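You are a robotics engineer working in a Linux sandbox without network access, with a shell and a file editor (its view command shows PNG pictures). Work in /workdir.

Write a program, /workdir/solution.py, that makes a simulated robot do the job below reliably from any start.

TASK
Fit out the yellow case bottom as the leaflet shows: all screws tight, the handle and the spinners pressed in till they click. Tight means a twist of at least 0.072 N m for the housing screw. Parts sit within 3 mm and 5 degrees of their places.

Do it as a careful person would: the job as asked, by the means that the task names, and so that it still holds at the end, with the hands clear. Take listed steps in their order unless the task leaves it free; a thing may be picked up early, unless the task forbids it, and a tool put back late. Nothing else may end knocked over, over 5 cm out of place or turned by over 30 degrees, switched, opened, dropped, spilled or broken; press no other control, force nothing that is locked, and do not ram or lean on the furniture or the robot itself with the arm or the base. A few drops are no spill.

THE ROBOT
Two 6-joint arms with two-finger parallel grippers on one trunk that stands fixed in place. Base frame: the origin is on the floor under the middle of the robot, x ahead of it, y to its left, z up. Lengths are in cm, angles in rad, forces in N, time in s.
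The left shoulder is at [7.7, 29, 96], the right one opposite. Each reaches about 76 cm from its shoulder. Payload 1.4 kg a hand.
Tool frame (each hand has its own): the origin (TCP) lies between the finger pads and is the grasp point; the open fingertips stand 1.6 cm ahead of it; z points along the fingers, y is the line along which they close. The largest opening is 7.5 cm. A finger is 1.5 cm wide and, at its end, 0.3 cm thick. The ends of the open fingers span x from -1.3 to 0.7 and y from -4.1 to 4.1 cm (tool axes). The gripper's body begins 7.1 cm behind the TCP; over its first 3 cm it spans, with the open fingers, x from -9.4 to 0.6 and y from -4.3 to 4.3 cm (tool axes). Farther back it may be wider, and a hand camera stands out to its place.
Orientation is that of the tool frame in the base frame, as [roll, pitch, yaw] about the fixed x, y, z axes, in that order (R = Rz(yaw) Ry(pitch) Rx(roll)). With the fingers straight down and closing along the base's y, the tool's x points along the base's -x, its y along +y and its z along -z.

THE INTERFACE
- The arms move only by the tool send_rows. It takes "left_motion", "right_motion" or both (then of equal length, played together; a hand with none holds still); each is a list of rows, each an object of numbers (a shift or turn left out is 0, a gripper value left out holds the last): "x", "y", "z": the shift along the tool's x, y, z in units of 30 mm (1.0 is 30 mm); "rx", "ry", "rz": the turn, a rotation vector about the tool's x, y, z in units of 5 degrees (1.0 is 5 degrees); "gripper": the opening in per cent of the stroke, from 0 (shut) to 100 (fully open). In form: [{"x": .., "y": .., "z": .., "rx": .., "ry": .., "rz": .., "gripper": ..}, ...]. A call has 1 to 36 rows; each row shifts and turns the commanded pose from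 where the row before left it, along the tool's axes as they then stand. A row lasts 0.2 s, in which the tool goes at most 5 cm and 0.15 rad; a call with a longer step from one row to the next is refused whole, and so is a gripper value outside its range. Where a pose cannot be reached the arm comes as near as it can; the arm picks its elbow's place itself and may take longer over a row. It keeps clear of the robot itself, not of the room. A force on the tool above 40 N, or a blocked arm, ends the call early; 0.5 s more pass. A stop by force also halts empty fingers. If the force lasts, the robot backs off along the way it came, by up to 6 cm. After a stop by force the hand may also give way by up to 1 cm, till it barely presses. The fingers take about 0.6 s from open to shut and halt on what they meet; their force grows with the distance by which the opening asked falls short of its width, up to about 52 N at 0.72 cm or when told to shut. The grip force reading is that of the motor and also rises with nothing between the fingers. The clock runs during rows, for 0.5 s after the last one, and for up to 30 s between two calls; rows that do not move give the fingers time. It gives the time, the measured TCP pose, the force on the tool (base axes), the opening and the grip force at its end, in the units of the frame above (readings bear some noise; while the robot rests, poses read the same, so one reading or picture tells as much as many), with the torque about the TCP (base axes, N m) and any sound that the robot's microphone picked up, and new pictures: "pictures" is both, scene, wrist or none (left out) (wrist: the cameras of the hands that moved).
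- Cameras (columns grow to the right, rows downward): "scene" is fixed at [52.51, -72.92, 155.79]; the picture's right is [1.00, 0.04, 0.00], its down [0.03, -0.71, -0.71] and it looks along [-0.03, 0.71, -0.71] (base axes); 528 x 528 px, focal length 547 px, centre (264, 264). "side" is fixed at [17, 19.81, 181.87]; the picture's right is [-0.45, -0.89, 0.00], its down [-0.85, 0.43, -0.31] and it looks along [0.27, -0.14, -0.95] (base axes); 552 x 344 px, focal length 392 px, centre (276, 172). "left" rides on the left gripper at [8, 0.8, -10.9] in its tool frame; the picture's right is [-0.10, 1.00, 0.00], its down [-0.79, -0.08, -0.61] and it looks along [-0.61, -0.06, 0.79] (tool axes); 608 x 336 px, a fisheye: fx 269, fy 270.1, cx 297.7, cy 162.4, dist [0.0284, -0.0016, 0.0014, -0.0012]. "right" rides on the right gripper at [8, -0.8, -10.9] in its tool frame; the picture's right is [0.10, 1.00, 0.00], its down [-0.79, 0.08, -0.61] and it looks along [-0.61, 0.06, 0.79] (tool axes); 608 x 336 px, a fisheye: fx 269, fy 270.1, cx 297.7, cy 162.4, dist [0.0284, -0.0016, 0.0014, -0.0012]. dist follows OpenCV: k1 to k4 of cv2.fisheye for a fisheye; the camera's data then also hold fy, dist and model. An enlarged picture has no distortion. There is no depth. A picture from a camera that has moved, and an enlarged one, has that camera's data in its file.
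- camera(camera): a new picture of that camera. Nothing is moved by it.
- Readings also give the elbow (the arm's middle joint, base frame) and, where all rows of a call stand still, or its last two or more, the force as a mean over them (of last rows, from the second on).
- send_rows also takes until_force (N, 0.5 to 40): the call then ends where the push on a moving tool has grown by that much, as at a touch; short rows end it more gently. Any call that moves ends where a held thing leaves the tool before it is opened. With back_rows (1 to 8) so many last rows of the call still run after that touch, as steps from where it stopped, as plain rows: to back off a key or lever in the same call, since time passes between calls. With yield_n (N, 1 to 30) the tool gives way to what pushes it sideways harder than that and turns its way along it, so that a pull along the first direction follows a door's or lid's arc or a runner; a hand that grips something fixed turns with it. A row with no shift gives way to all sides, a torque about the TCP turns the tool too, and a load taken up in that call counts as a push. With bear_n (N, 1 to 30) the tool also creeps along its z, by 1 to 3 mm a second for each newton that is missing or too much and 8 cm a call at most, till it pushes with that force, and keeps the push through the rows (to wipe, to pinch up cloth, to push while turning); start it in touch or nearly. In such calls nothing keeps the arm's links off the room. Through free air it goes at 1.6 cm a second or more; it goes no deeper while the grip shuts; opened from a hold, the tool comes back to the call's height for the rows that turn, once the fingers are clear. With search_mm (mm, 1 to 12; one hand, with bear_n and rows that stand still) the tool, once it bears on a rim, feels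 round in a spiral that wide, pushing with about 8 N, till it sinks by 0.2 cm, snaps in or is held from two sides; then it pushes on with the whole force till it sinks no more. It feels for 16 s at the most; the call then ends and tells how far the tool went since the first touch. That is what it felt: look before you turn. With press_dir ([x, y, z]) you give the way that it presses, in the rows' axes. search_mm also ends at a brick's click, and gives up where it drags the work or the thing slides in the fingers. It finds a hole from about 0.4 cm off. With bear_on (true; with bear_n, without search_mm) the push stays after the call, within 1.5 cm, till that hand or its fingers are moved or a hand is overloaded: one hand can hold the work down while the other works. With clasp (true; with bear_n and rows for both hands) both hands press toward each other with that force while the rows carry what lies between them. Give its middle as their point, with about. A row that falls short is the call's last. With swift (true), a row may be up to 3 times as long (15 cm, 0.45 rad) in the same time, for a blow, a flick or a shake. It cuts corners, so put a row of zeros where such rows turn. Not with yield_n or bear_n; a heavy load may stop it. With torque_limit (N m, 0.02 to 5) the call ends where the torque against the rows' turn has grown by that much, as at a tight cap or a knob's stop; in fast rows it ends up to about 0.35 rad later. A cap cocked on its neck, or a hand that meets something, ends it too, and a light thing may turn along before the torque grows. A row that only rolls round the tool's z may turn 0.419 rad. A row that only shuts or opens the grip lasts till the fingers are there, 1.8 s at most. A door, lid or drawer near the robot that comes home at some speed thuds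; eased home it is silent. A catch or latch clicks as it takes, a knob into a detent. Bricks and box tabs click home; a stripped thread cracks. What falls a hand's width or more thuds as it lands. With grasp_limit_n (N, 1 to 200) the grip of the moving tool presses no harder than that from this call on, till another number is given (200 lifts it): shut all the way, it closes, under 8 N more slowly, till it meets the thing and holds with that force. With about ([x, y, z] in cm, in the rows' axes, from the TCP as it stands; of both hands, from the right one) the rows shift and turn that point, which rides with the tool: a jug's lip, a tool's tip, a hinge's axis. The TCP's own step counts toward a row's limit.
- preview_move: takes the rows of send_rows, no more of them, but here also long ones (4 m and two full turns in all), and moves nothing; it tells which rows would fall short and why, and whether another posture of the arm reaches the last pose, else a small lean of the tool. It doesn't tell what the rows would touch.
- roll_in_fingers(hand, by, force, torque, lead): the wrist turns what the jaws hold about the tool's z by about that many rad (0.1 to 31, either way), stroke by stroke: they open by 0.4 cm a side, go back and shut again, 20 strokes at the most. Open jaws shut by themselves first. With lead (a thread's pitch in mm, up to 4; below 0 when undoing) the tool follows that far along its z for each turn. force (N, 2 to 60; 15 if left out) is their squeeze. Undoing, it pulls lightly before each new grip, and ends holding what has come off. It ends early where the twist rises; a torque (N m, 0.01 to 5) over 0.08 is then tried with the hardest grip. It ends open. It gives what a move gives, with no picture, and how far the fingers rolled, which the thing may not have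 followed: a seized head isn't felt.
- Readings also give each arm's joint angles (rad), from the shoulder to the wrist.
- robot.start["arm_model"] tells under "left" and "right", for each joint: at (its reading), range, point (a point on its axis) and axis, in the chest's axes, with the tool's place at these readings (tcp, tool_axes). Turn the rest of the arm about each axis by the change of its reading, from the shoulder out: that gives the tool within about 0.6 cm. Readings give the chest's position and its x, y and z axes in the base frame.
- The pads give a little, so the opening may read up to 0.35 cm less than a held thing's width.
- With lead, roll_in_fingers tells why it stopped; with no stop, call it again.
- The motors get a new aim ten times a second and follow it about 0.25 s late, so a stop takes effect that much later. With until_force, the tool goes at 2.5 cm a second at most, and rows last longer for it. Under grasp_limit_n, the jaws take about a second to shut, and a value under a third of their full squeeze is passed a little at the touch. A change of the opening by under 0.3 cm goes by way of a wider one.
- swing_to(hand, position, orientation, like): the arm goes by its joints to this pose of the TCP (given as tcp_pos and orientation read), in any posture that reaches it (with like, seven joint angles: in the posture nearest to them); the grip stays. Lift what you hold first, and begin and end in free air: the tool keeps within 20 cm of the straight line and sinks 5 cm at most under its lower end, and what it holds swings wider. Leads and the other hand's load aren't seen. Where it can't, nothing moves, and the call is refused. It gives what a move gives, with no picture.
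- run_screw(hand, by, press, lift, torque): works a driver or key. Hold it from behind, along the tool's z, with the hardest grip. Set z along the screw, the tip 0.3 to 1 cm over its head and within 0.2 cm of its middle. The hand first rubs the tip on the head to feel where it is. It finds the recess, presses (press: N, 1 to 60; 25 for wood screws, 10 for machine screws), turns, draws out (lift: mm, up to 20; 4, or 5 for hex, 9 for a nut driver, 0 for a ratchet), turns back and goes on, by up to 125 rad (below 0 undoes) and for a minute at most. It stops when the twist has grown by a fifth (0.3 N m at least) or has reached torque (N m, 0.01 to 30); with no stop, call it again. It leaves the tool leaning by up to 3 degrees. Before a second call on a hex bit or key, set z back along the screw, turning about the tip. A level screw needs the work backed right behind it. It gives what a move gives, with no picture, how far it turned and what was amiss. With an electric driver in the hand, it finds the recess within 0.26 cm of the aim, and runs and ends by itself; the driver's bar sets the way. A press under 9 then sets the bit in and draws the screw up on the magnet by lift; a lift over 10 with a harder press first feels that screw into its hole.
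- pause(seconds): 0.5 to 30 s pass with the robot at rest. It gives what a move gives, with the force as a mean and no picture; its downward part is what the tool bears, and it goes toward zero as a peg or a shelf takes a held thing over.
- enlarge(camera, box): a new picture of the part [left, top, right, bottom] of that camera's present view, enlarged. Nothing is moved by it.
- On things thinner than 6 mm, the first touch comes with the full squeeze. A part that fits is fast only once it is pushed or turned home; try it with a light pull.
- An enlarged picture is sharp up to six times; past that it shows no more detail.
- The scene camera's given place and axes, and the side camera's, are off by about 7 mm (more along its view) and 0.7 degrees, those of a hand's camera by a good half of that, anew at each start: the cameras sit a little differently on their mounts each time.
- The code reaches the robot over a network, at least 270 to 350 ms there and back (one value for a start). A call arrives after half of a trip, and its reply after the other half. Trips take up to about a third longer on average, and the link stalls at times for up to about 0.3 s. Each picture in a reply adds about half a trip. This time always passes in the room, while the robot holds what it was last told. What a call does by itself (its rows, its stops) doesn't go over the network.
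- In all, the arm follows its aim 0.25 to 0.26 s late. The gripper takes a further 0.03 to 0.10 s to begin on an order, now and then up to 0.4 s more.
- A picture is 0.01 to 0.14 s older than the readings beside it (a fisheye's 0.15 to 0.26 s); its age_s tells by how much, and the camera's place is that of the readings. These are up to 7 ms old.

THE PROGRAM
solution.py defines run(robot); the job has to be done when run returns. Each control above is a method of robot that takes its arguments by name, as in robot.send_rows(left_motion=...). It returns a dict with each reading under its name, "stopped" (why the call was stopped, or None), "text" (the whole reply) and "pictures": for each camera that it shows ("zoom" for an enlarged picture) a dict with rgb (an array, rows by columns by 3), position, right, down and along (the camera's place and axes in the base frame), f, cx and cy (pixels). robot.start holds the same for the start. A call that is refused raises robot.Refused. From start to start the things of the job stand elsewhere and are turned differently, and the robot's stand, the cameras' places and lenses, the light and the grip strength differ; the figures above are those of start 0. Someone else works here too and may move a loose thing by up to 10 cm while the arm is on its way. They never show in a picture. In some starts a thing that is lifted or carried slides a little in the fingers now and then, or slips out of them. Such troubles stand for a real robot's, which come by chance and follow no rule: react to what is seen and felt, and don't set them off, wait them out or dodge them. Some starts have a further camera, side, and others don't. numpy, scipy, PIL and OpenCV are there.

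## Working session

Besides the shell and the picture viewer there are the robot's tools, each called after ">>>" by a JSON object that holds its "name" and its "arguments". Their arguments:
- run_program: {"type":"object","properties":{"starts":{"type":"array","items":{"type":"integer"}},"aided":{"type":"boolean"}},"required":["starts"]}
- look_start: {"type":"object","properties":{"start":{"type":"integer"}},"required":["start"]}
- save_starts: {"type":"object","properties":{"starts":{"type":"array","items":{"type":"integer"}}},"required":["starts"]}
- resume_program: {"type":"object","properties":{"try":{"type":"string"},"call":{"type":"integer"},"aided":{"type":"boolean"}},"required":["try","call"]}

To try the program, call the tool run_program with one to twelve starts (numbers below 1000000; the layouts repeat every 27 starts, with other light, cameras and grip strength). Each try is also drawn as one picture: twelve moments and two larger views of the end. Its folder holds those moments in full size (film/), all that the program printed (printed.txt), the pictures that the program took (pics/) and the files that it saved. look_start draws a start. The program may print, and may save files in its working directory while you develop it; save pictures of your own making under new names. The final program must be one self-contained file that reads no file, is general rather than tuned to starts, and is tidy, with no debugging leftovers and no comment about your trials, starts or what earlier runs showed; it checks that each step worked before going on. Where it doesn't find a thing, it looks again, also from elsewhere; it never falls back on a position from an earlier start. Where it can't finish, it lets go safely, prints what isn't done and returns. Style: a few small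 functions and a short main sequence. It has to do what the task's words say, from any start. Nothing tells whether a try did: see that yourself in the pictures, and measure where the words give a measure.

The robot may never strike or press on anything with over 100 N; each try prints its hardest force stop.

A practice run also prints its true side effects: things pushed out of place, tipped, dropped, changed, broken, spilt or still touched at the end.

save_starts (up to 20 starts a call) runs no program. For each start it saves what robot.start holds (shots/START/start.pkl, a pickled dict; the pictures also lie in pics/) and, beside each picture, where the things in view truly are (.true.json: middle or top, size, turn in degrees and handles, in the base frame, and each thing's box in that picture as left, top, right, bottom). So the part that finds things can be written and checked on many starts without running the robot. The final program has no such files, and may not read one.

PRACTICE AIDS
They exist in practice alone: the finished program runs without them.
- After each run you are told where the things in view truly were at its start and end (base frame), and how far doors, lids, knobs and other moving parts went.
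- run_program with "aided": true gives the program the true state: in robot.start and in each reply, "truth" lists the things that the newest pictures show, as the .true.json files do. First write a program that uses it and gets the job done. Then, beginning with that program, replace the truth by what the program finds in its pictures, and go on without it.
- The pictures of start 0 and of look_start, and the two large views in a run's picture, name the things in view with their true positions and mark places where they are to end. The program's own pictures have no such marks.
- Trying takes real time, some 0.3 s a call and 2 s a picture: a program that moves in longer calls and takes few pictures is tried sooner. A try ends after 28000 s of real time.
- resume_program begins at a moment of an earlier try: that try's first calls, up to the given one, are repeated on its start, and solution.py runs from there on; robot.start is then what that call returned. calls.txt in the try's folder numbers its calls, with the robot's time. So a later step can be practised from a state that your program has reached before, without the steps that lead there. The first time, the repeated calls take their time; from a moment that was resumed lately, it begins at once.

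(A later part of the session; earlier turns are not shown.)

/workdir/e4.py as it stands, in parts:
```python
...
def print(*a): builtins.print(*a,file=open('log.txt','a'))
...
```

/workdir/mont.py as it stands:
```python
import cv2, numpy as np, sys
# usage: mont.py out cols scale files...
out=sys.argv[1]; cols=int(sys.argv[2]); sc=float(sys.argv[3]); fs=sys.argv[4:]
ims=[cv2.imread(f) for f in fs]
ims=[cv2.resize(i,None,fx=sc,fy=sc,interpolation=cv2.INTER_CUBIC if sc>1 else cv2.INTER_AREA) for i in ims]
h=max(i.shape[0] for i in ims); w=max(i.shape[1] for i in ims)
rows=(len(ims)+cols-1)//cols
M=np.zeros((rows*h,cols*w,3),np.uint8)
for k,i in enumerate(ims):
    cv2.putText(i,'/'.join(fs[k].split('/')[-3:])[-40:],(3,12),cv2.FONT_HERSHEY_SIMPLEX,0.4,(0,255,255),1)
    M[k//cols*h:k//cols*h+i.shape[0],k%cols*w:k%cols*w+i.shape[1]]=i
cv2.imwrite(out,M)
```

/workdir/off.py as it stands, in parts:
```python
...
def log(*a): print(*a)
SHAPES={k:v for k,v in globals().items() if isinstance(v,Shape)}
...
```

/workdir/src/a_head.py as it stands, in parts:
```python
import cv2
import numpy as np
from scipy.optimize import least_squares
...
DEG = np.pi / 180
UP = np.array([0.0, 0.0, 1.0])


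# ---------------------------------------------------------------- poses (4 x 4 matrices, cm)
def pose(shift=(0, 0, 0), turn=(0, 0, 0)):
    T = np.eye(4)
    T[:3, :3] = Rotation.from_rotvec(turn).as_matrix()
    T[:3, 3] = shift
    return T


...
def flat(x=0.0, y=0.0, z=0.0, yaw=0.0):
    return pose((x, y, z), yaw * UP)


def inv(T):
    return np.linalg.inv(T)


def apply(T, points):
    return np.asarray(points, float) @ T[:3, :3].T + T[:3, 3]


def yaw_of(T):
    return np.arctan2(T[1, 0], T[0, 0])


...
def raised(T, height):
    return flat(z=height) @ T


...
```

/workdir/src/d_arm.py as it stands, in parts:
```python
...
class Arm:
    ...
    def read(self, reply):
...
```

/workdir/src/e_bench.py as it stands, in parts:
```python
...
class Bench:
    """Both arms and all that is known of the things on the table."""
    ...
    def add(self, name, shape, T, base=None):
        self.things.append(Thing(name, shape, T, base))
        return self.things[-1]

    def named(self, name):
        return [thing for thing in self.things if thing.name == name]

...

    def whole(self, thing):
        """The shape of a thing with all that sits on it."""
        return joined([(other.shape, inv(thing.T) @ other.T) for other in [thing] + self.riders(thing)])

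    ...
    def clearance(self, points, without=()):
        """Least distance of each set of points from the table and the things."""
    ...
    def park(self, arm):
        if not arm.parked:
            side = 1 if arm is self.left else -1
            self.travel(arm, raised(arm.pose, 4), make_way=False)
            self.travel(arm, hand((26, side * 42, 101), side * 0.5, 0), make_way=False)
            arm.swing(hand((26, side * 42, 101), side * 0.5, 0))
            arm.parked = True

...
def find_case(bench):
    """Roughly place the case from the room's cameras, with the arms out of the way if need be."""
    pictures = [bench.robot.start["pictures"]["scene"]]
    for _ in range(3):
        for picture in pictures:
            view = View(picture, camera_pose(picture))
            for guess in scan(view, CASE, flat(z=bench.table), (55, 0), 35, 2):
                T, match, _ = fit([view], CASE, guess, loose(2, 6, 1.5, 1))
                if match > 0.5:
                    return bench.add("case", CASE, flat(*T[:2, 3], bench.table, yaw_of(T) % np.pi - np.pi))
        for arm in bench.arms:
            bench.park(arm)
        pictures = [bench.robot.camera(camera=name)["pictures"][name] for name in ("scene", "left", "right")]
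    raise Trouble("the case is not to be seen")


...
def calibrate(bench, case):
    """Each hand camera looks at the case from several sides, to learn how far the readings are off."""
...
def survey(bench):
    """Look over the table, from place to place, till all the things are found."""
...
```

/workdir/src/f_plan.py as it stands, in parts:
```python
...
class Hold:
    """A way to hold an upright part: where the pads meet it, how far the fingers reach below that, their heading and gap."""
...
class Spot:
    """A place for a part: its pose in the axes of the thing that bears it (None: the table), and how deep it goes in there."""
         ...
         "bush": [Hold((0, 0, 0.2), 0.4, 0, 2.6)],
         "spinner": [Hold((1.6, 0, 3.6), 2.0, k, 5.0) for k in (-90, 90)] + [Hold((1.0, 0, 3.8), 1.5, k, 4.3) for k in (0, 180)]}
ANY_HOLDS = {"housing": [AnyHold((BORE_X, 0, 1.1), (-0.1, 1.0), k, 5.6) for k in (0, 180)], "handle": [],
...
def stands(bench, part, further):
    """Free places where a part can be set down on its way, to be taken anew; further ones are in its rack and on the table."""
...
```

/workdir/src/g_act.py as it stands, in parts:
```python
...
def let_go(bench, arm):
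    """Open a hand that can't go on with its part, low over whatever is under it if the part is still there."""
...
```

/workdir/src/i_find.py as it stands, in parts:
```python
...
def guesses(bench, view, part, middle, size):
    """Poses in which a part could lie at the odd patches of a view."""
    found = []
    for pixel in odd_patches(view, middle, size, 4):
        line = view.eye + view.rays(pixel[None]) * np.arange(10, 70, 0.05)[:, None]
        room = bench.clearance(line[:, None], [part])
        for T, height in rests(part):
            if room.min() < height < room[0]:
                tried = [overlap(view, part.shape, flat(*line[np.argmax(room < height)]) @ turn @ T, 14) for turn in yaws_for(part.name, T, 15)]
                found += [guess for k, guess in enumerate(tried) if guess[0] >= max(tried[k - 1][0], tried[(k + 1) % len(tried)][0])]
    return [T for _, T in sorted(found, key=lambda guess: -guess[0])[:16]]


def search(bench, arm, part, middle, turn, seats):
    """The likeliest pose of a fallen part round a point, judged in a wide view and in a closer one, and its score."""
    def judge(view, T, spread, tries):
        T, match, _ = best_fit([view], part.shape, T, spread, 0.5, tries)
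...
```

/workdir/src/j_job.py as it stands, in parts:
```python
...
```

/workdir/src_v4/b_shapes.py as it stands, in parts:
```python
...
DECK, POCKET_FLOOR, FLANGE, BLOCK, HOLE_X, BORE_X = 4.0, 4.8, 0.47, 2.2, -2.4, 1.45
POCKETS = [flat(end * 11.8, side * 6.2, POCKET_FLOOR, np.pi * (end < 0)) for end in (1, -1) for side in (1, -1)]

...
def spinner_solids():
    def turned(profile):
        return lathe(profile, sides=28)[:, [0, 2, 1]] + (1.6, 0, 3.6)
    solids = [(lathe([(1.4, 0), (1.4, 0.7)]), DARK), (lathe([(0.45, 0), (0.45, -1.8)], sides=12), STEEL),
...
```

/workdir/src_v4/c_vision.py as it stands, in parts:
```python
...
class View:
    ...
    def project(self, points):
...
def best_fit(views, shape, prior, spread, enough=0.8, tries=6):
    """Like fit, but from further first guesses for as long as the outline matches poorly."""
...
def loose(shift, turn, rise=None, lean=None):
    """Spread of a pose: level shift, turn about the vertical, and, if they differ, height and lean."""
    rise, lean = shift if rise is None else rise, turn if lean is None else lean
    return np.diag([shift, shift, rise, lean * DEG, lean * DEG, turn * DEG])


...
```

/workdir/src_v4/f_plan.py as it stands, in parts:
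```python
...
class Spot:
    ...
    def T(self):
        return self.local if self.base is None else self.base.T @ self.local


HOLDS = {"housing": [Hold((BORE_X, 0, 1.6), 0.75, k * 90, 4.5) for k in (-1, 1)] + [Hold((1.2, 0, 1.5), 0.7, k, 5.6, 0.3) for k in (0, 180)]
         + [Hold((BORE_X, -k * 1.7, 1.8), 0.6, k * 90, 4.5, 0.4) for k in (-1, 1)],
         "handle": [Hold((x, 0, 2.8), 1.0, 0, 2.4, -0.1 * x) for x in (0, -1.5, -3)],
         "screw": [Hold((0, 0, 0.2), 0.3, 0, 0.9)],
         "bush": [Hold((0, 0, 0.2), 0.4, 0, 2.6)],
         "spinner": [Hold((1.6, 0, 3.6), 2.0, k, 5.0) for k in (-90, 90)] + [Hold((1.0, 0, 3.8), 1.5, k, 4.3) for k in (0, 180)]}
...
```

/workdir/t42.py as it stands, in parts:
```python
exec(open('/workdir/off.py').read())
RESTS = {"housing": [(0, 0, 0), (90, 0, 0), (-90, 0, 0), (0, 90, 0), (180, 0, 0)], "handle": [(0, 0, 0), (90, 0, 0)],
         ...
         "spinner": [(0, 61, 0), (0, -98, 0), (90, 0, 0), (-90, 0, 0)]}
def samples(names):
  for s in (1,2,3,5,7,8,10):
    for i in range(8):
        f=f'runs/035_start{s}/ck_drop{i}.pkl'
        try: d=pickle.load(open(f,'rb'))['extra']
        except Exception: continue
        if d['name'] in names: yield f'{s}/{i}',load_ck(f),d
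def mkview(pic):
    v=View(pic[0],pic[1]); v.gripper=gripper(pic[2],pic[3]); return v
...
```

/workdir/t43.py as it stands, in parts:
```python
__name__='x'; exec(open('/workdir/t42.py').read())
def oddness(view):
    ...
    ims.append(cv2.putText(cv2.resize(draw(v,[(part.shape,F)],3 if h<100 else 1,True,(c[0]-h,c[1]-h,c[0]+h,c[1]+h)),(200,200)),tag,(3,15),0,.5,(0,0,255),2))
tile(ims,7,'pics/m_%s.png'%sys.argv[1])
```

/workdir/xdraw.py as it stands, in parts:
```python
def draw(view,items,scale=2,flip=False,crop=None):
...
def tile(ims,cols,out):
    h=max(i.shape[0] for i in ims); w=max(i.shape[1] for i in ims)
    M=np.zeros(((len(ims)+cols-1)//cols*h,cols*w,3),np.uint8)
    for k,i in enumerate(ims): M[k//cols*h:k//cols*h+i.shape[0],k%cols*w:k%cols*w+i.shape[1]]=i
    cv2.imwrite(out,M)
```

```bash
        return match + max(overlap(view, part.shape, T)[0], match - 0.1), T
    size, view, likely = np.cbrt(np.prod(part.shape.high - part.shape.low)), look_for(bench, arm, part, middle, 11), []
    poses = guesses(bench, view, part, middle, size) + [seat.T for seat in seats if np.linalg.norm((seat.T[:3, 3] - middle)[:2]) < 8]
    spread = loose(0.1 + 0.1 * size, 10, 0.1 + 0.07 * size, 3 + 2 * size)
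    for score, T in sorted((judge(view, T, spread, 1) for T in poses), key=lambda judged: -judged[0]):
        if score > 0.7 and all(np.linalg.norm((T - other)[:3, 3]) > 0.4 or T[:3, 2] @ other[:3, 2] < 0.95 for _, other in likely):
            likely.append((score, T))
    if not likely:
        return 0.0, part.T
    middle = apply(likely[0][1], (part.shape.low + part.shape.high) / 2)
    bench.travel(arm, bench.viewpoint(arm, middle, 18 + size, turn))
    view = look_for(bench, arm, part, middle, 8)
    judged = [(score, judge(view, T, loose(0.3, 5, 0.3, 4), 1)) for score, T in likely[:5]]
    for score, (more, T) in judged: log('   candidate %.2f %.2f' % (score, more), T[:3, 3], 'lean %.0f' % (np.arccos(T[2, 2]) / DEG))  #L
    return max(((score + more, T) for score, (more, T) in judged), key=lambda found: found[0])


def note_found(part, T, seats):
    """Note a part at T: in one of the seats, or else astray."""
    part.T, part.base, part.spot, part.taken, part.stray, part.lost = T, None, None, True, True, False
    for seat in seats:
        off = inv(seat.T) @ T
        if part.stray and np.linalg.norm(off[:2, 3]) < 0.3 and -0.8 < off[2, 3] < 0.4 and off[2, 2] > np.cos(7 * DEG):
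            part.base, part.spot, part.stray, part.local = seat.base, seat, False, seat.local @ flat(z=min(0, off[2, 3]), yaw=yaw_of(off))


def find_again(bench, thing, goal):
    """Look round, from place to place, for a thing that has been moved or has fallen."""
    last, best, is_part = thing.T[:3, 3], (1.7, None), thing.name in HOLDS
    arm = min(bench.arms, key=lambda arm: np.linalg.norm(last - arm.chain.points[0]) - 100 * bool(arm.held))
    seats = [goal] * (thing.name in ROUND) + [spot for spot in stands(bench, thing, True) if spot.depth] if is_part else []
    log('FIND', thing.name, last); truth_of(bench, thing, True)  #L
    for x, y, turn in ((0, 0, 0), (0, 0, -0.7), (0, 0, 0.7), (-7, 7, 0), (7, 7, 0), (-7, -7, 0), (7, -7, 0), (-14, 0, 0), (0, 16, 0), (0, -16, 0)):
        middle = np.r_[last[:2] + (x, y), bench.table + 2]
        bench.travel(arm, bench.viewpoint(arm, middle, 27 if is_part else 34, turn), None if arm.held else WIDE)
        snap(bench, arm, middle, 11, f'lost{bench.robot.n}')  #L
        if thing.name in STOCK or not is_part:
            without, hints = [thing] + bench.riders(thing), [bench.upright(thing)]
            for T in pick_out(bench, bench.look(arm), bench.whole(thing), middle, 1, 0.72 if is_part else 0.58, without, hints):
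                about = not is_part and T[:3, 0] @ thing.T[:3, 0] < 0
                bench.put(thing, flat(*T[:2, 3], bench.table, yaw_of(T) + np.pi * about))
                thing.base, thing.spot, thing.stray, thing.lost = None, None, False, False
                log('FOUND upright', thing.T[:3, 3], yaw_of(thing.T) / DEG)  #L
                return
        if is_part:
            best = max(best, search(bench, arm, thing, middle, -turn or 0.6 * np.sign(-last[1] * arm.chain.points[0][1] + 900), seats), key=lambda found: found[0])
            if best[0] > 2.3:
                break
    if best[1] is None:
        raise Trouble(f"the {thing.name} is not to be found")
    note_found(thing, best[1], seats)
    log('FOUND %.2f' % best[0], thing.T[:3, 3], 'lean %.0f' % (np.arccos(thing.T[2, 2]) / DEG), 'in', thing.base and thing.base.name); checkpoint(bench, f'found{bench.robot.n}')  #L
EOF
sed -i 's/-turn or 0.6 \* np.sign(-last\[1\] \* arm.chain.points\[0\]\[1\] + 900)/-turn or 0.6/' src/i_find.py
cat > src/j_job.py <<'EOF'


# ---------------------------------------------------------------- the job

PUSH, HOOK = Hold((0, 0, 0.4), 0, 0, 0.8), Hold((0, 0, 0), 0, 0, 0)


def push_home(bench, bush):
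    """Push a bush the last bit into its housing with the fingertips, and see that it sits."""
    bush.local = flat(BORE_X, 0, BLOCK)
    costs, likes = reaches(bench, "bush", [PUSH], bush.base.T @ bush.local, 2, [bush])
    best = np.argmin(costs + [arm.parked for arm, _, _ in ways(bench, [PUSH])])
    (arm, _, tilt), bush.T, bush.local = ways(bench, [PUSH])[best], likes[best], inv(bush.base.T) @ likes[best]
    bench.travel(arm, raised(bush.T @ PUSH.tool(tilt), 2), PUSH.opening)
    sight(bench, arm, bush, bush.T[:3, 3])
    T = bush.base.T @ bush.local @ PUSH.tool(tilt)
    peck(arm, T, 0.2, 0.4)
    press(arm, T, bush.T[:3, 3], 7)
    arm.lift(2)
    sight(bench, arm, bush, bush.T[:3, 3], again=True)
    log('  PUSHED bush, seen over seat %.2f' % ((inv(bush.base.T) @ bush.T)[2, 3] - BLOCK))  #L
    if (inv(bush.base.T) @ bush.T)[2, 3] > BLOCK + 0.2:
        raise Trouble("a bush doesn't go home")


def draw_nearer(bench, arm, housing):
    """Hook the shut fingertips into the bore of a housing that lies far out, and drag it toward the arm."""
    def hook():
        poses = np.array([flat(*apply(housing.T, (BORE_X, 0, BLOCK)), heading) @ HOOK.tool(tilt) for tilt in HOOK.tilts])
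        short = arm.chain.inverse(poses, elbow=STRETCHED + 0.1)[1]
        room = bench.clearance(placed(raised(poses, -0.6), hand_points(0.1)[1]), [housing])
        return poses[np.argmin(short + 3 * np.maximum(0, 0.4 - room) + 0.01 * np.arange(len(poses)))]
    outward = (housing.T[:3, 3] - arm.chain.points[0]) * (1, 1, 0)
    heading, way = np.arctan2(outward[1], outward[0]), 61 * unit(outward) - outward
    bench.travel(arm, raised(hook(), 3), 0.1)
    sight(bench, arm, housing, housing.T[:3, 3])
    arm.glide(raised(hook(), 1.5))
    sight(bench, arm, housing, housing.T[:3, 3], again=True)
    peck(arm, hook(), 0.2, 0.9)
    log('draw nearer', housing.T[:3, 3], np.arccos(-hook()[2, 2]) / DEG, gap(hook(), arm.pose) * DD, 'q2', arm.q[2])  #L
    snap(bench, arm, housing.T[:3, 3], 7, f'hook{bench.robot.n}')  #L
    housing.lost = True
    arm.play(arm.leading(np.array([flat(*way * share) @ arm.pose for share in np.linspace(0, 1, 17)]), -2 * UP))
    arm.lift(3)
    bench.put(housing, flat(*way) @ housing.T)


def hop(bench, name, goal):
    """Take a part one grasp nearer to the goal."""
    parts = [part for part in bench.named(name) if not part.fitted]
    parts = [part for part in parts if part.taken][:1] or parts
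    distance, part, arm = min(((np.linalg.norm(part.T[:2, 3] - arm.chain.points[0][:2]), part, arm) for part in parts for arm in bench.arms),
                              key=lambda option: option[0])
    if name == "housing" and distance > 65 - 2 * (bench.setbacks > 1):
        return draw_nearer(bench, arm, part)
    part, arm, hold, tilt, spot, turn = plan(bench, parts, goal)
    checkpoint(bench, f'{name}{bench.robot.n}')  #L
    pick(bench, arm, part, hold, tilt)
    place(bench, arm, spot, turn, spot is goal)


def set_right(bench, goal):
    """After a setback: find what is lost, and put down what is still held."""
    for arm in bench.arms:
        if arm.held:
            arm.read(bench.robot.pause(seconds=1))
            if arm.fumbled:
                let_go(bench, arm)
            else:
                arm.anchor(arm.chain.within(arm.q))
                arm.lift(2)
    for thing in bench.things:
        if thing.lost:
            find_again(bench, thing, goal)
    for arm in bench.arms:
        if arm.held:
            sight_held(bench, arm, doubt=0.25)
            way = way_on(bench, arm, goal)
            log('way on', way and (way[0].T[:3, 3], way[0] is goal))  #L
            if way is None:
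                let_go(bench, arm)
                raise Trouble("there is no place for what the hand holds")
            place(bench, arm, *way, way[0] is goal)


def install(bench, name, goal, finish=None):
    """Bring a part to its goal and make it fast there, setting right whatever goes wrong on the way."""
    bench.setbacks = 0
    for _ in range(24):
        try:
            set_right(bench, goal)
            for part in bench.named(name):
                if part.spot is goal or name == "spinner" and part.fitted and part.base is goal.base:
                    if finish:
                        checkpoint(bench, f'finish{bench.robot.n}')  #L
                        finish(bench, part)
                    part.fitted = True
                    return part
            hop(bench, name, goal)
        except Trouble as trouble:
            print(f"Setback with a {name}: {trouble}")
            log('TROUBLE', trouble); checkpoint(bench, f'trouble{bench.robot.n}')  #L
            bench.setbacks += 1
            if bench.setbacks > 12:
                break
    raise Trouble(f"a {name} could not be fitted")


def fit_out(bench):
    case = find_case(bench)
    calibrate(bench, case)
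    survey(bench)
    housings = [install(bench, "housing", Spot(case, POCKETS[k], 0.4)) for k in (2, 3, 0, 1)]
    for housing in housings:
        install(bench, "screw", Spot(housing, flat(HOLE_X, 0, 1.14), FLANGE), tighten)
    install(bench, "handle", Spot(case, flat(z=DECK), 0.9))
    bushes = [install(bench, "bush", Spot(housing, flat(BORE_X, 0, BLOCK + 0.3), 0.9), push_home) for housing in housings]
    for bush in bushes:
        install(bench, "spinner", Spot(bush, flat(z=0.4), 1.8))


def stand_clear(bench):
    """Leave both hands empty and away from the work."""
    for arm in bench.arms:
        for step in (let_go, Bench.park)[not arm.held:]:
            try:
                step(bench, arm)
            except Trouble as trouble:
                print(f"While taking the {arm.side} hand away: {trouble}")
EOF
python3 -c "exec(open('dev.py').read()); print('ok')"
```

```text
SEATED bush -0.15 0;SEATED bush -0.19 0;SEATED bush -0.26 0;SEATED bush 0.02 0;SEATED handle -0.02 1;SEATED handle -0.03 1;SEATED housing -0.00 0;SEATED housing -0.02 0;SEATED housing -0.05 0;SEATED housing -0.06 0;SEATED housing -0.06 0;SEATED housing -0.06 0;SEATED housing -0.06 0;SEATED housing -0.06 0;SEATED housing -0.08 0;SEATED housing -0.09 0;SEATED housing -0.09 0;SEATED housing -0.09 0;SEATED housing -0.09 0;SEATED housing -0.10 0;SEATED housing -0.10 0;SEATED housing -0.10 0;SEATED housing -0.11 0;SEATED housing -0.11 0;SEATED housing -0.11 0;SEATED housing -0.13 0;SEATED housing -0.13 0;SEATED housing -0.14 0;SEATED housing -0.15 0;SEATED housing -0.36 0;SEATED screw -0.07 0;SEATED screw -0.11 0;SEATED screw -0.14 0;SEATED screw -0.15 0;SEATED screw -0.16 0;SEATED screw -0.20 0;SEATED screw -0.31 0;SEATED screw -0.31 0;SEATED screw -0.31 0;SEATED screw -0.32 0;SEATED screw -0.33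 0;SEATED screw -0.34 0;SEATED screw -0.36 0;SEATED screw -0.40 0;SEATED screw -0.44 0;SEATED screw 0.28 0;SEATED spinner -0.00 1;SEATED spinner -0.04 1;SEATED spinner 0.09 1;STAGED spinner 0.08 0;STAGED spinner 0.24 0;STAGED spinner 0.35 0;
t [-0.1   0.13 -0.38  1.24  0.48 -0.09];t [ 0.03 -0.1   0.06  0.37  1.18  0.1 ];t [-0.08 -0.07 -0.03  0.04  1.75 -0.01];t [-0.14  0.07 -0.07  0.01  2.11  0.22];t [ 0.02 -0.02 -0.21  0.92  0.36  0.09];t [ 0.05  0.08 -0.   -0.34  1.41  0.24];t [ 0.08 -0.12  0.06  0.06  1.24  0.16];t [ 0.09 -0.12  0.01  0.08  1.58 -0.2 ];t [-0.08  0.07 -0.09  0.78  0.7   0.19];t [0.08 0.01 0.09 0.42 1.46 0.1 ];t [ 0.2  -0.03  0.06  0.78  0.78  0.37];t [-0.07 -0.05  0.1   0.21  1.64  0.06];t [-0.08  0.02  0.07 -0.29  1.3   0.19];t [0.3  0.05 0.35 0.2  0.62 0.19];t [-0.02  0.01  0.01 -0.06  1.65  0.26];t [0.41 0.13 0.31 0.1  0.46 0.21];t [-0.21  0.09 -0.04  0.49  1.94  0.06];t [ 0.02 -0.06  0.07 -0.51  1.32 -0.16];t [ 0.07  0.09 -0.26  1.07  0.5   0.12];t [ 0.   -0.1   0.02 -0.66  1.17 -0.31];t [ 0.13 -0.02  0.1  -0.09  1.11  0.14];t [-0.17 -0.05 -0.09 -0.6   1.73 -0.13];t [ 0.1   0.07  0.1  -0.37  1.43  0.33];t [-0.09  0.02  0.01  0.08  1.62  0.2 ];t [ 0.06  0.05  0.04 -0.05  1.31 -0.05];t [-0.02 -0.03  0.04 -0.33  1.49 -0.26];t [-0.01  0.01  0.02 -0.23  1.69 -0.09];t [-0.06 -0.21 -0.05 -0.03  1.59  0.13];t [-0.06  0.03 -0.01 -0.34  1.59 -0.1 ];t [-0.    0.01 -0.05  0.32  1.72 -0.29];t [-0.16 -0.03 -0.02 -0.26  1.91  0.13];ok
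```

```bash
cd /workdir; grep -H "isn't where" runs/0[123]*/log.txt | cut -c1-120 | sort | uniq -c; ls runs/035_start1 | grep -v "fit\|ck_"; head -c 1500 runs/035_start1/calls.txt; cat runs/035_start1/printed.txt | head
```

```text
      1 runs/032_start13/log.txt:TROUBLE the case isn't where it was
      2 runs/033_start0/log.txt:<run_path>.Astray: the case isn't where it was
      1 runs/033_start0/log.txt:GAVE UP tighten the case isn't where it was
      1 runs/033_start0/log.txt:TROUBLE the case isn't where it was
      2 runs/033_start2/log.txt:<run_path>.Astray: the case isn't where it was
      1 runs/033_start2/log.txt:TROUBLE the case isn't where it was
      2 runs/033_start4/log.txt:<run_path>.Astray: the case isn't where it was
      1 runs/033_start4/log.txt:TROUBLE the case isn't where it was
      2 runs/033_start9/log.txt:<run_path>.Astray: the case isn't where it was
      1 runs/033_start9/log.txt:GAVE UP tighten the case isn't where it was
      1 runs/033_start9/log.txt:TROUBLE the case isn't where it was
      1 runs/033_start9/log.txt:TROUBLE the housing isn't where it was
calls.txt
film
film.png
log.txt
pics
printed.txt
solution.py
1 4.1 s send_rows
2 6.4 s send_rows
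3 7.5 s swing_to
4 9.1 s send_rows
5 10.6 s swing_to
6 12.1 s send_rows
7 12.5 s camera
8 16.8 s send_rows
9 17.3 s camera
10 21.4 s send_rows
11 21.8 s camera
12 25.0 s send_rows
13 25.4 s camera
14 29.4 s send_rows
15 29.8 s camera
16 34.5 s send_rows
17 34.9 s camera
18 38.2 s send_rows
19 42.9 s send_rows
20 44.1 s swing_to
21 45.6 s send_rows
22 47.4 s swing_to
23 48.9 s send_rows
24 49.3 s camera
25 54.8 s send_rows
26 55.3 s camera
27 60.4 s send_rows
28 60.8 s camera
29 65.2 s send_rows
30 65.8 s camera
31 70.6 s send_rows
32 71.0 s camera
33 76.3 s send_rows
34 76.8 s camera
35 82.2 s send_rows
36 82.5 s camera
37 108.5 s send_rows
38 108.9 s camera
39 127.0 s send_rows
40 130.2 s send_rows
41 131.3 s swing_to
42 132.9 s send_rows
43 135.5 s send_rows
44 135.9 s camera
45 147.8 s send_rows
46 148.2 s camera
47 156.2 s send_rows
48 159.5 s send_rows
49 160.6 s swing_to
50 162.2 s send_rows
51 165.4 s send_rows
52 165.8 s enlarge
53 168.7 s enlarge
54 173.7 s send_rows
55 174.1 s enlarge
56 177.1 s enlarge
57 181.8 s send_rows
58 183.4 s send_rows
59 184.7 s send_rows
60 186.0 s send_rows
61 188.6 s send_rows
62 189.0 s enlarge
63 193.8 s send_rows
64 196.4 s send_rows
65 199.1 s send_rows
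66 199.5 s camera
67 200.1 s enlarge
68 202.8 s send_rows
69 203.3 s enlarge
70 203.8 s camera
71 204.4 s camera
72 207.6 s send_rows
73 208.0 s enlarge
74 214.0 s send_rows
75 214.4 s enlarge
76 220.2 s send_rows
77 223.4 s send_rows
78 226.5 s se
```

```bash
cd /workdir; python3 - <<'EOF'
def sub(path, old, new):
    s=open(path).read(); assert s.count(old)==1, (path, old, s.count(old)); open(path,'w').write(s.replace(old,new))
j='src/j_job.py'
s=open(j).read(); s=s[:s.index('def fit_out')]
s+='''def get_bearings(bench):
    """Find the case, learn how far the arms' readings are off, and find the parts."""
    for attempt in range(3):
        try:
            bench.things = []
            calibrate(bench, find_case(bench))
            survey(bench)
            return bench.things[0]
        except Trouble as trouble:
            log('TROUBLE', trouble)  #L
            if attempt == 2:
                raise
            print(f"Looking again: {trouble}")
            stand_clear(bench)


def stand_clear(bench):
    """Leave both hands empty and away from the work."""
    for arm in bench.arms * 2:
        try:
            if arm.held:
                let_go(bench, arm)
            bench.park(arm)
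        except Trouble as trouble:
            print(f"While taking the {arm.side} hand away: {trouble}")


def fit_out(bench):
    """The leaflet's steps, in its order."""
    case = get_bearings(bench)
    housings = [install(bench, "housing", Spot(case, POCKETS[k], 0.4)) for k in (2, 3, 0, 1)]
    for housing in housings:
        install(bench, "screw", Spot(housing, flat(HOLE_X, 0, 1.14), FLANGE), tighten)
    install(bench, "handle", Spot(case, flat(z=DECK), 0.9))
    bushes = [install(bench, "bush", Spot(housing, flat(BORE_X, 0, BLOCK + 0.3), 0.9), push_home) for housing in housings]
    for bush in bushes:
        install(bench, "spinner", Spot(bush, flat(z=0.4), 1.8))


def run(robot):
    bench = Bench(robot)
    try:
        fit_out(bench)
        print("Done: housings, screws, handle, bushes and spinners are fitted.")
    except (Trouble, robot.Refused) as trouble:
        missing = {name: (1 if name == "handle" else 4) - sum(part.fitted for part in bench.named(name)) for name in HOLDS}
        print(f"Not done: {trouble}. Still to fit: {missing}")
    stand_clear(bench)
'''
open(j,'w').write(s)
sub(j,'''        except Trouble as trouble:
            print(f"Setback''','''        except (Trouble, bench.robot.Refused) as trouble:
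            print(f"Setback''')
e='src/e_bench.py'
sub(e,'''    pictures = [bench.robot.start["pictures"]["scene"]]
    for _ in range(3):
        for picture in pictures:
            view''','''    for cameras in (["scene"], ["scene", "left", "right"]):
        for camera in cameras:
            picture = bench.robot.camera(camera=camera)["pictures"][camera]
            view''')
sub(e,'''        pictures = [bench.robot.camera(camera=name)["pictures"][name] for name in ("scene", "left", "right")]
''','')
EOF
cat > t45.py <<'EOF'
# finder + planner on the stored drops
__name__='x'; exec(open('/workdir/off.py').read())
_t=open('/workdir/t42.py').read(); exec(_t[_t.index('def samples'):_t.index('def whole')])
def snap(*a): pass
ims=[]
for tag,b,d in samples(sys.argv[1:]):
    b.robot.start['pictures']['scene']=pickle.load(open('shots/%s/start.pkl'%tag.split('/')[0],'rb'))['pictures']['scene']
    for t in b.things: t.__dict__.update(spot=None,taken=False,lost=False,stray=False)
    name=d['name']; part=b.add(name,SHAPES[name.upper()],d['at']); part.lost=True
    views=[mkview(d['pics'][2]),mkview(d['pics'][1])]; v=views[1]; b.look=lambda *a:views.pop(); b.travel=lambda *a:0
    seats=[s for s in stands(b,part,True) if s.depth]
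    t=time.time(); print(tag,name); score,T=search(b,b.left,part,np.r_[part.T[:2,3],b.table+2],0,seats); note_found(part,T,seats); t1=time.time()-t
    tr=[o for o in d['truth'] if o['name'].endswith(name)]; c=apply(T,(part.shape.low+part.shape.high)/2)
    o=min(tr,key=lambda o:np.linalg.norm(c-o['centre'])) if tr else None
    print('  score %.2f'%score,'lean %.0f'%(np.arccos(T[2,2])/DEG),c,'truth',o and (o['centre'],o['tilt']),'in',part.base and part.base.name,'%.0fs'%t1)
    F=T; c=v.project(c); h=40 if name=='screw' else 60 if name=='bush' else 150; c=np.clip(c,h,608-h)
    ims.append(cv2.putText(cv2.resize(draw(v,[(part.shape,F)],3 if h<100 else 1,True,(c[0]-h,c[1]-h,c[0]+h,c[1]+h)),(200,200)),tag,(3,15),0,.5,(0,0,255),2))
    pickle.dump((part.T,score),open('/tmp/found_%s.pkl'%tag.replace('/','_'),'wb'))
tile(ims,7,'pics/m_%s.png'%sys.argv[1])
EOF
export OMP_NUM_THREADS=1; (timeout 560 python3 t45.py screw housing > /tmp/a.txt 2>&1 &  timeout 560 python3 t45.py bush spinner handle > /tmp/b.txt 2>&1; wait); grep -v candidate /tmp/a.txt /tmp/b.txt -h | paste - - | cut -c1-170
```

```text
1/0 screw	  score 2.39 lean 78 [ 32.262 -30.833  74.376] truth ([34.0, -29.9, 74.3], 78) in None 5s
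1/3 housing	  score 3.67 lean 0 [53.776 38.603 75.329] truth ([53.2, 39.5, 75.1], 0) in None 8s
1/4 screw	  score 3.00 lean 3 [47.192 -1.361 79.065] truth ([47.9, -0.6, 78.8], 0) in None 7s
2/0 screw	  score 2.94 lean 73 [ 37.569 -20.003  75.061] truth ([37.4, -19.2, 75.5], 75) in None 6s
2/3 housing	  score 3.58 lean 1 [53.952 37.186 74.929] truth ([51.7, 38.0, 75.1], 0) in None 9s
2/4 screw	  score 3.22 lean 71 [ 37.592 -20.01   75.037] truth ([37.4, -19.2, 75.5], 72) in None 5s
3/0 screw	  score 2.94 lean 2 [ 44.855 -18.242  74.685] truth ([45.5, -17.8, 74.8], 0) in None 6s
3/3 housing	  score 3.56 lean 15 [52.766 16.037 79.646] truth ([53.0, 16.4, 79.8], 15) in None 10s
3/4 screw	  score 3.05 lean 2 [43.268 -9.586 74.852] truth ([43.9, -9.2, 74.8], 0) in None 7s
5/0 screw	  score 2.80 lean 2 [47.019 -3.892 78.908] truth ([47.8, -4.4, 78.8], 0) in None 5s
5/3 housing	  score 3.36 lean 1 [50.802 -2.224 79.306] truth ([51.6, -2.2, 79.1], 0) in None 10s
5/4 screw	  score 2.90 lean 2 [47.573 -7.752 79.57 ] truth ([48.4, -8.1, 79.6], 0) in None 6s
7/0 screw	  score 2.11 lean 78 [ 42.32  -28.583  75.744] truth ([40.5, -30.0, 75.5], 78) in None 7s
7/3 housing	  score 3.72 lean 1 [50.891 41.624 75.357] truth ([51.8, 39.4, 75.1], 0) in None 10s
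7/4 screw	  score 3.23 lean 4 [49.427 -1.317 80.309] truth ([48.5, -3.2, 80.0], 0) in None 7s
8/0 screw	  score 2.95 lean 1 [ 41.989 -28.891  75.029] truth ([42.4, -27.7, 74.8], 0) in None 7s
8/3 housing	  score 3.10 lean 1 [57.479  9.688 80.41 ] truth ([56.4, 11.2, 80.3], 0) in None 11s
8/4 screw	  score 2.15 lean 80 [ 45.669 -14.42   74.595] truth ([45.4, -13.5, 74.3], 78) in None 6s
10/0 screw	  score 2.73 lean 79 [ 36.86  -27.657  75.331] truth ([37.7, -27.5, 75.5], 78) in None 7s
10/3 housing	  score 3.79 lean 1 [57.579 27.844 74.941] truth ([57.8, 27.8, 75.1], 0) in None 10s
10/4 screw	  score 2.60 lean 80 [ 47.667 -20.402  74.379] truth ([48.3, -20.0, 74.3], 78) in None 10s
1/1 bush	  score 3.34 lean 0 [ 48.025 -11.631  79.881] truth ([49.1, -10.6, 79.6], 0) in None 7s
1/2 spinner	  score 2.58 lean 114 [ 46.759 -37.72   77.044] truth ([48.5, -36.2, 76.9], 117) in None 14s
1/6 spinner	  score 2.50 lean 98 [ 61.723 -21.626  76.579] truth ([62.9, -20.3, 76.5], 99) in None 9s
1/7 handle	  score 2.90 lean 0 [53.245 -0.986 79.785] truth ([53.9, 0.4, 79.6], 0) in None 9s
2/1 bush	  score 2.95 lean 15 [ 46.291 -19.034  75.171] truth ([46.1, -17.7, 75.4], 29) in None 7s
2/2 spinner	  score 2.67 lean 14 [ 56.24  -32.045  78.524] truth ([56.3, -30.4, 78.9], 22) in None 12s
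2/5 bush	  score 2.97 lean 0 [56.516 -4.221 78.637] truth ([55.6, -2.7, 78.8], 0) in None 6s
2/6 spinner	  score 3.04 lean 81 [ 49.88  -26.593  76.425] truth ([49.7, -25.4, 76.6], 82) in None 13s
2/7 handle	  score 2.71 lean 1 [45.047 17.324 75.453] truth None in None 8s
3/1 bush	  score 2.89 lean 1 [ 46.219 -21.641  75.226] truth ([46.9, -21.1, 75.2], 0) in bush rack 7s
3/2 spinner	  score 2.53 lean 90 [40.477 -4.117 76.362] truth ([40.9, -3.7, 76.1], 90) in None 11s
3/5 bush	  score 2.89 lean 66 [ 49.004 -20.814  75.718] truth ([49.9, -20.0, 75.0], 66) in None 13s
3/6 spinner	  score 2.23 lean 50 [ 57.714 -18.236  75.982] truth ([58.3, -17.5, 75.8], 50) in None 11s
3/7 handle	  score 2.99 lean 1 [41.325 34.757 75.462] truth None in None 6s
5/1 bush	  score 2.90 lean 25 [ 46.856 -27.473  75.38 ] truth ([47.8, -27.2, 75.4], 26) in None 8s
5/2 spinner	  score 2.81 lean 79 [ 49.674 -20.105  76.815] truth ([51.0, -20.4, 76.4], 51) in None 12s
5/5 bush	  score 2.68 lean 66 [ 49.336 -16.767  75.003] truth ([50.2, -17.0, 75.0], 66) in None 8s
5/6 spinner	  score 1.64 lean 106 [ 69.375 -15.339  76.136] truth ([59.1, -20.4, 76.1], 90) in None 11s
5/7 handle	  score 3.05 lean 1 [39.661 24.151 75.574] truth None in None 7s
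7/1 bush	  score 2.59 lean 21 [ 48.809 -23.283  75.552] truth ([47.3, -25.2, 75.5], 33) in None 7s
7/2 spinner	  score 3.15 lean 47 [ 57.345 -17.832  76.491] truth ([55.4, -19.9, 76.1], 46) in None 12s
7/5 bush	  score 3.02 lean 0 [51.703 -4.807 80.001] truth ([50.6, -6.7, 79.6], 0) in None 7s
7/6 spinner	  score 3.01 lean 50 [ 56.496 -17.485  75.997] truth ([55.0, -19.7, 75.8], 50) in None 13s
7/7 handle	  score 2.87 lean 87 [45.757 25.728 75.4  ] truth None in None 8s
8/1 bush	  score 2.54 lean 0 [ 45.784 -26.407  75.178] truth ([46.0, -25.0, 75.2], 0) in bush rack 9s
8/2 spinner	  score 2.50 lean 17 [ 53.397 -31.263  78.865] truth ([53.6, -30.0, 78.9], 17) in None 13s
8/5 bush	  score 3.23 lean 65 [ 50.825 -21.942  75.08 ] truth ([50.8, -20.7, 75.0], 66) in None 7s
8/6 spinner	  score 2.73 lean 60 [ 56.854 -12.499  80.116] truth ([56.3, -11.0, 80.0], 60) in None 13s
8/7 handle	  score 2.95 lean 2 [39.436 29.497 76.203] truth None in None 7s
10/2 spinner	  score 1.88 lean 9 [ 53.326 -34.019  78.823] truth ([54.4, -34.4, 78.1], 41) in None 16s
10/5 bush	  score 3.27 lean 0 [48.858 -9.241 79.775] truth ([49.5, -9.2, 79.6], 0) in None 8s
10/6 spinner	  score 2.90 lean 51 [49.918  0.202 79.81 ] truth ([50.2, 0.4, 79.8], 50) in None 15s
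10/7 handle	  score 2.95 lean 1 [41.99  22.902 75.541] truth ([42.5, 22.9, 75.6], 0) in None 7s
```

```bash
cd /workdir; python3 mont.py pics/m.png 1 1 pics/m_screw.png pics/m_bush.png
```

```text
(no output)
```

View /workdir/pics/m.png

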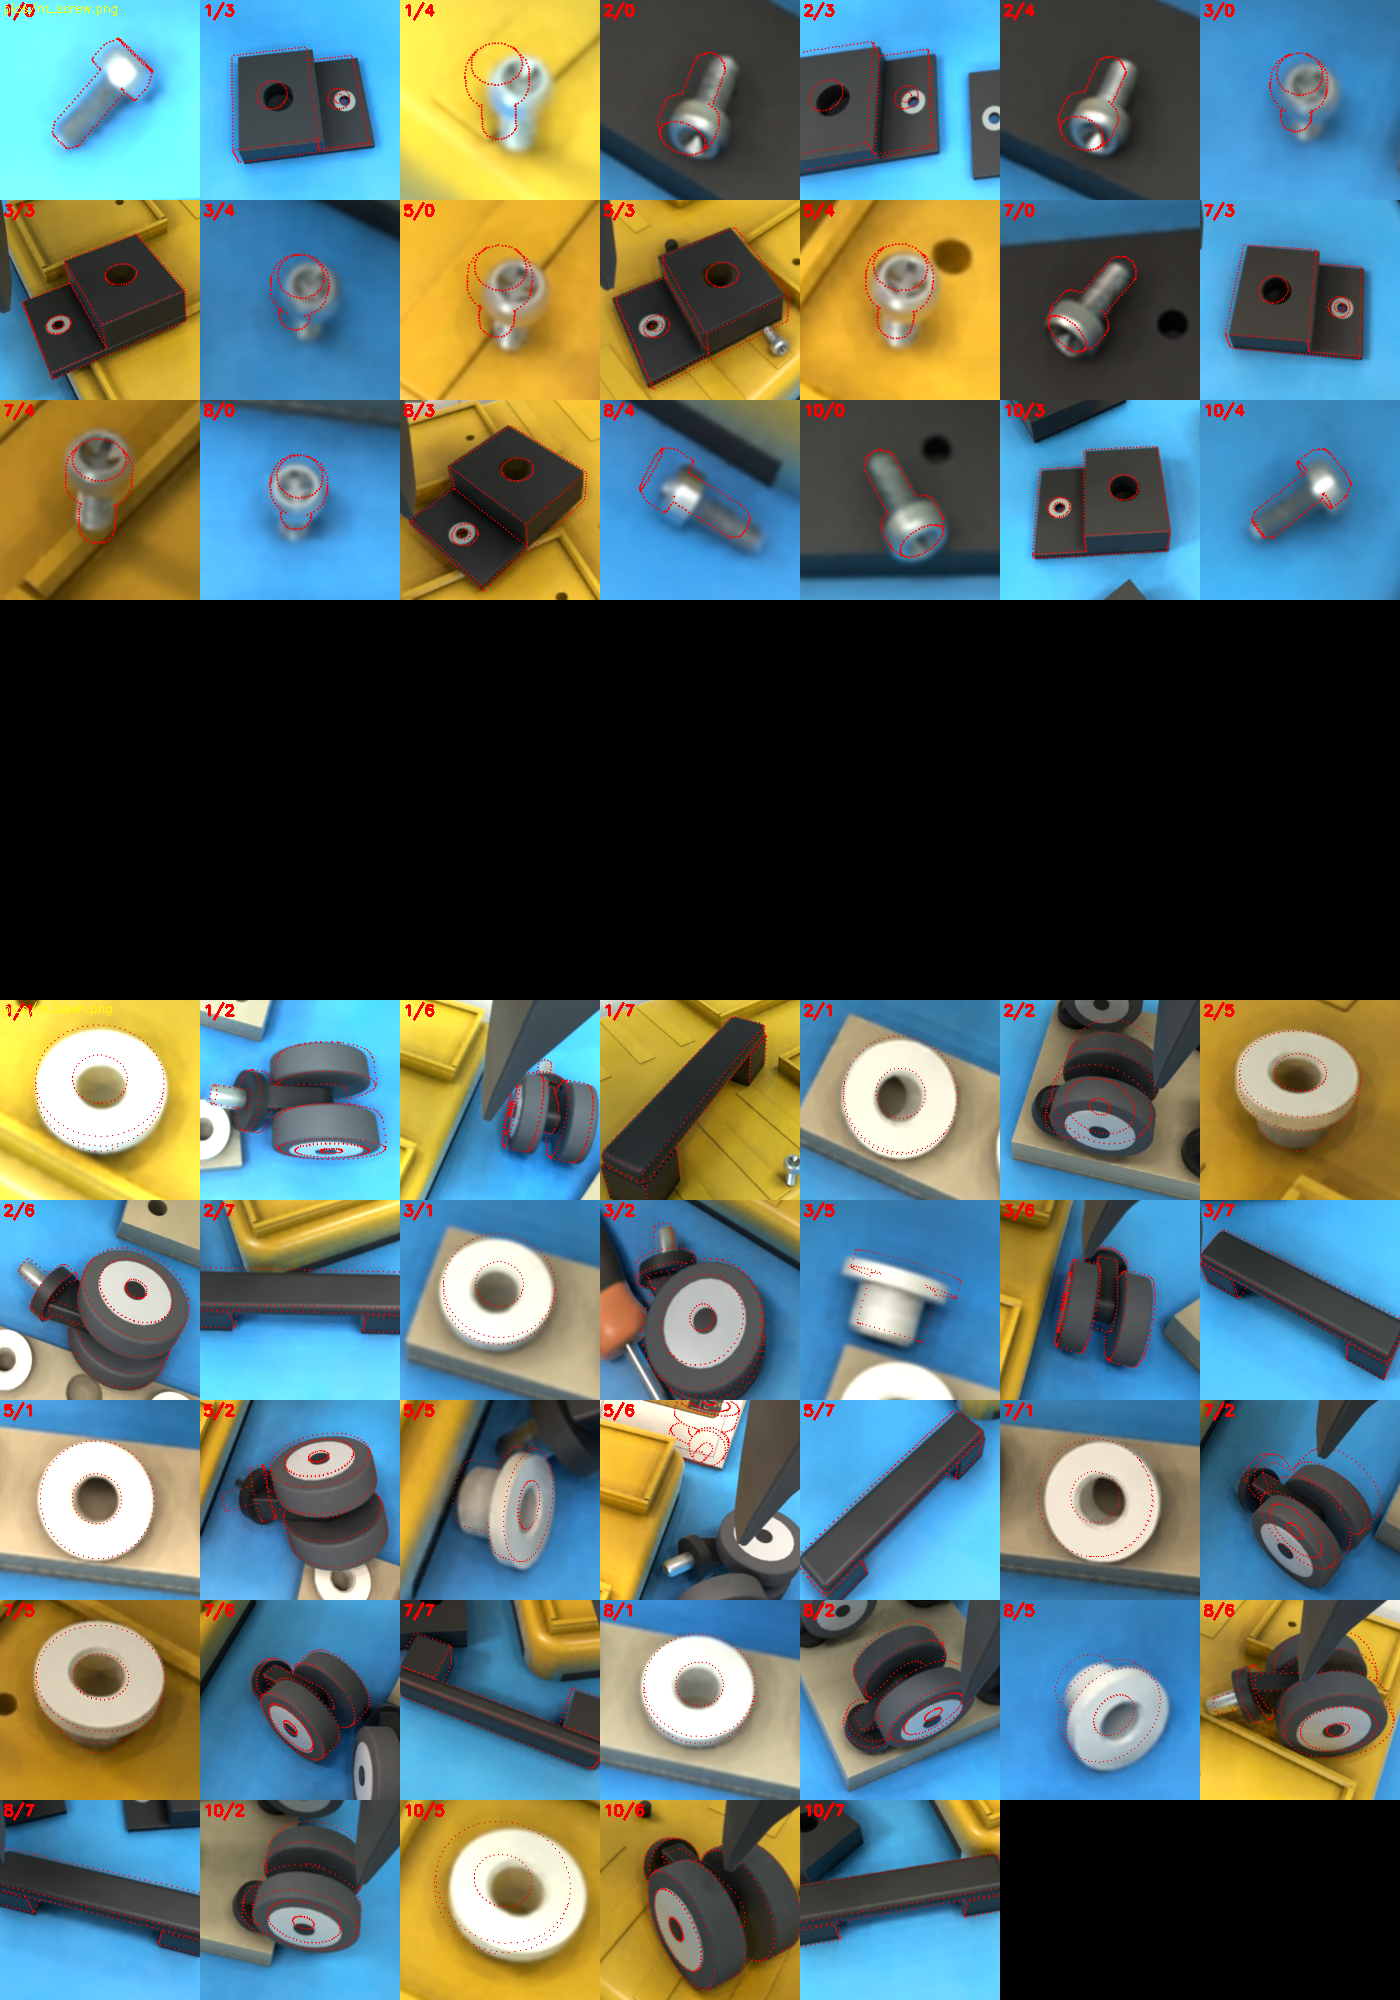

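```bash
cd /workdir; python3 - <<'EOF'
def sub(path, old, new):
    s=open(path).read(); assert s.count(old)==1, (path, old, s.count(old)); open(path,'w').write(s.replace(old,new))
f='src/i_find.py'
sub(f,'''    for score, T in sorted((judge(view, T, spread, 1) for T in poses), key=lambda judged: -judged[0]):
''','''    judged = [judge(view, T, spread) for T in poses]
    if judged and part.name == "spinner":
        axle = max(judged, key=first)[1] @ pose(AXLE)
        judged += [judge(view, axle @ pose(turn=(0, swing * DEG, 0)) @ pose(-AXLE), spread) for swing in (-75, -50, -25, 25, 50, 75)]
    for score, T in sorted(judged, key=first, reverse=True):
''')
sub(f,'''    def judge(view, T, spread, tries):
        T, match, _ = best_fit([view], part.shape, T, spread, 0.5, tries)
''','''    def judge(view, T, spread):
        T, match, _ = best_fit([view], part.shape, T, spread, 0.5, 1)
''')
sub(f,"loose(0.3, 5, 0.3, 4), 1))","loose(0.3, 5, 0.3, 4)))")
sub(f,"key=lambda found: found[0])\n\n\ndef note","key=first)\n\n\ndef note")
sub(f,"seats), key=lambda found: found[0])","seats), key=first)")
sub(f,"sorted(found, key=lambda guess: -guess[0])[:16]","sorted(found, key=first, reverse=True)[:16]")
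sub(f,'''def note_found(part, T, seats):
    """Note a part at T: in one of the seats, or else astray."""
    part.T, part.base, part.spot, part.taken, part.stray, part.lost = T, None, None, True, True, False
    for seat in seats:
        off = inv(seat.T) @ T
        if part.stray and np.linalg.norm(off[:2, 3]) < 0.3 and -0.8 < off[2, 3] < 0.4 and off[2, 2] > np.cos(7 * DEG):
            part.base, part.spot, part.stray, part.local = seat.base, seat, False, seat.local @ flat(z=min(0, off[2, 3]), yaw=yaw_of(off))
''','''def note_found(bench, part, T, seats):
    """Note a part at T: in one of the seats, or else astray on whatever bears it."""
    part.T, part.base, part.spot, part.taken, part.stray, part.lost = T, None, None, True, True, False
    for seat in seats:
        off = inv(seat.T) @ T
        if np.linalg.norm(off[:2, 3]) < 0.3 and -0.8 < off[2, 3] < 0.4 and off[2, 2] > np.cos(7 * DEG):
            part.base, part.spot, part.stray, part.local = seat.base, seat, False, seat.local @ flat(z=min(0, off[2, 3]), yaw=yaw_of(off))
            return
    points = apply(T, part.shape.points)
    room = bench.clearance(points, [part])
    if abs(room) < 0.35 or np.isclose(room, points[:, 2].min() - bench.table):
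        part.T = raised(T, -room)
''')
sub(f,"note_found(thing, best[1], seats)","note_found(bench, thing, best[1], seats)")
sub('src/a_head.py','''import cv2
''','''from operator import itemgetter

import cv2
''')
sub('src/a_head.py','''UP = np.array([0.0, 0.0, 1.0])
''','''UP = np.array([0.0, 0.0, 1.0])
first, second = itemgetter(0), itemgetter(1)
''')
b='src/b_shapes.py'
sub(b,"+ (1.6, 0, 3.6)","+ AXLE")
sub(b,"POCKETS = [","AXLE = np.array([1.6, 0, 3.6])\nPOCKETS = [")
p='src/f_plan.py'
s=open(p).read().replace("Hold((1.6, 0, 3.6)","Hold(AXLE"); open(p,'w').write(s)
EOF
grep -n "first" src/*.py | grep -v "key=first" | cut -c1-150
```

```text
src/a_head.py:11:first, second = itemgetter(0), itemgetter(1)
src/b_shapes.py:28:        """Distance, tone and face normal of the first hit of each ray, all in the shape's axes."""
src/b_shapes.py:35:            first = entry.max(axis=1)
src/b_shapes.py:36:            hit = (first > 0) & (first < np.where(slope > 0, reach, np.inf).min(axis=1)) & (first < depth[near])
src/b_shapes.py:37:            depth[near[hit]], tones[near[hit]] = first[hit], tone
src/c_vision.py:180:def fit(views, shape, prior, spread, start=None, first="rough"):
src/c_vision.py:183:    for stage in (first, (5, 4, 3), (2.5, 2, 2, 2)):
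src/c_vision.py:184:        outlines = [o for o in (Outline(v, shape, T, 300 if stage is first else 900) for v in views) if len(o.points) > 12]
src/c_vision.py:195:    """Like fit, but from further first guesses for as long as the outline matches poorly."""
src/c_vision.py:200:            start, first = [(prior, (16, 12, 9, 7)), (nudged(best[0], 0.7 * vague), (12, 9, 7)), (nudged(best[0], -0.7 * vague), (
src/c_vision.py:202:            best = max(best, fit(views, shape, prior, spread, start, first), key=lambda found: found[1])
src/d_arm.py:144:        for first in range(0, len(rows), 36):
src/d_arm.py:145:            self.read(self.robot.send_rows(**{f"{self.side}_motion": rows[first:first + 36]}, **options))
src/d_arm.py:174:        """Aims that draw the tool from the first pose through the others, running ahead by the joints' friction."""
src/e_bench.py:20:    """Points on the skin of a gripper, in its tool frame; the fingers' ends come first."""
src/e_bench.py:46:        """The thing and all that it sits on, the lowest first."""
src/e_bench.py:186:            goal, first = bench.viewpoint(arm, apply(case.T, (*spot, DECK)), distance, turn, tilt), stop == 0
src/e_bench.py:187:            if first:
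src/e_bench.py:193:            if first:
src/e_bench.py:197:            T, match, covariance = best_fit([view], CASE, case.T, seen_from(view.eye, case.T, *((1.5, 3) if first else (0.6, 1))), 
src/f_plan.py:146:    """The first hop of the cheapest way for one of the parts to the goal: part, arm, hold, tilt, spot, and the part's turn there.""
src/h_screw.py:18:            for first, end in np.flatnonzero(np.diff(np.r_[0, row < np.inf, 0])).reshape(-1, 2):
src/h_screw.py:19:                if end - first > 2:
src/h_screw.py:20:                    strokes.append((np.log(min(end - first, 25)) - row[first:end].mean(), arm, PINCH.tool(tilt), headings[first:end]
```

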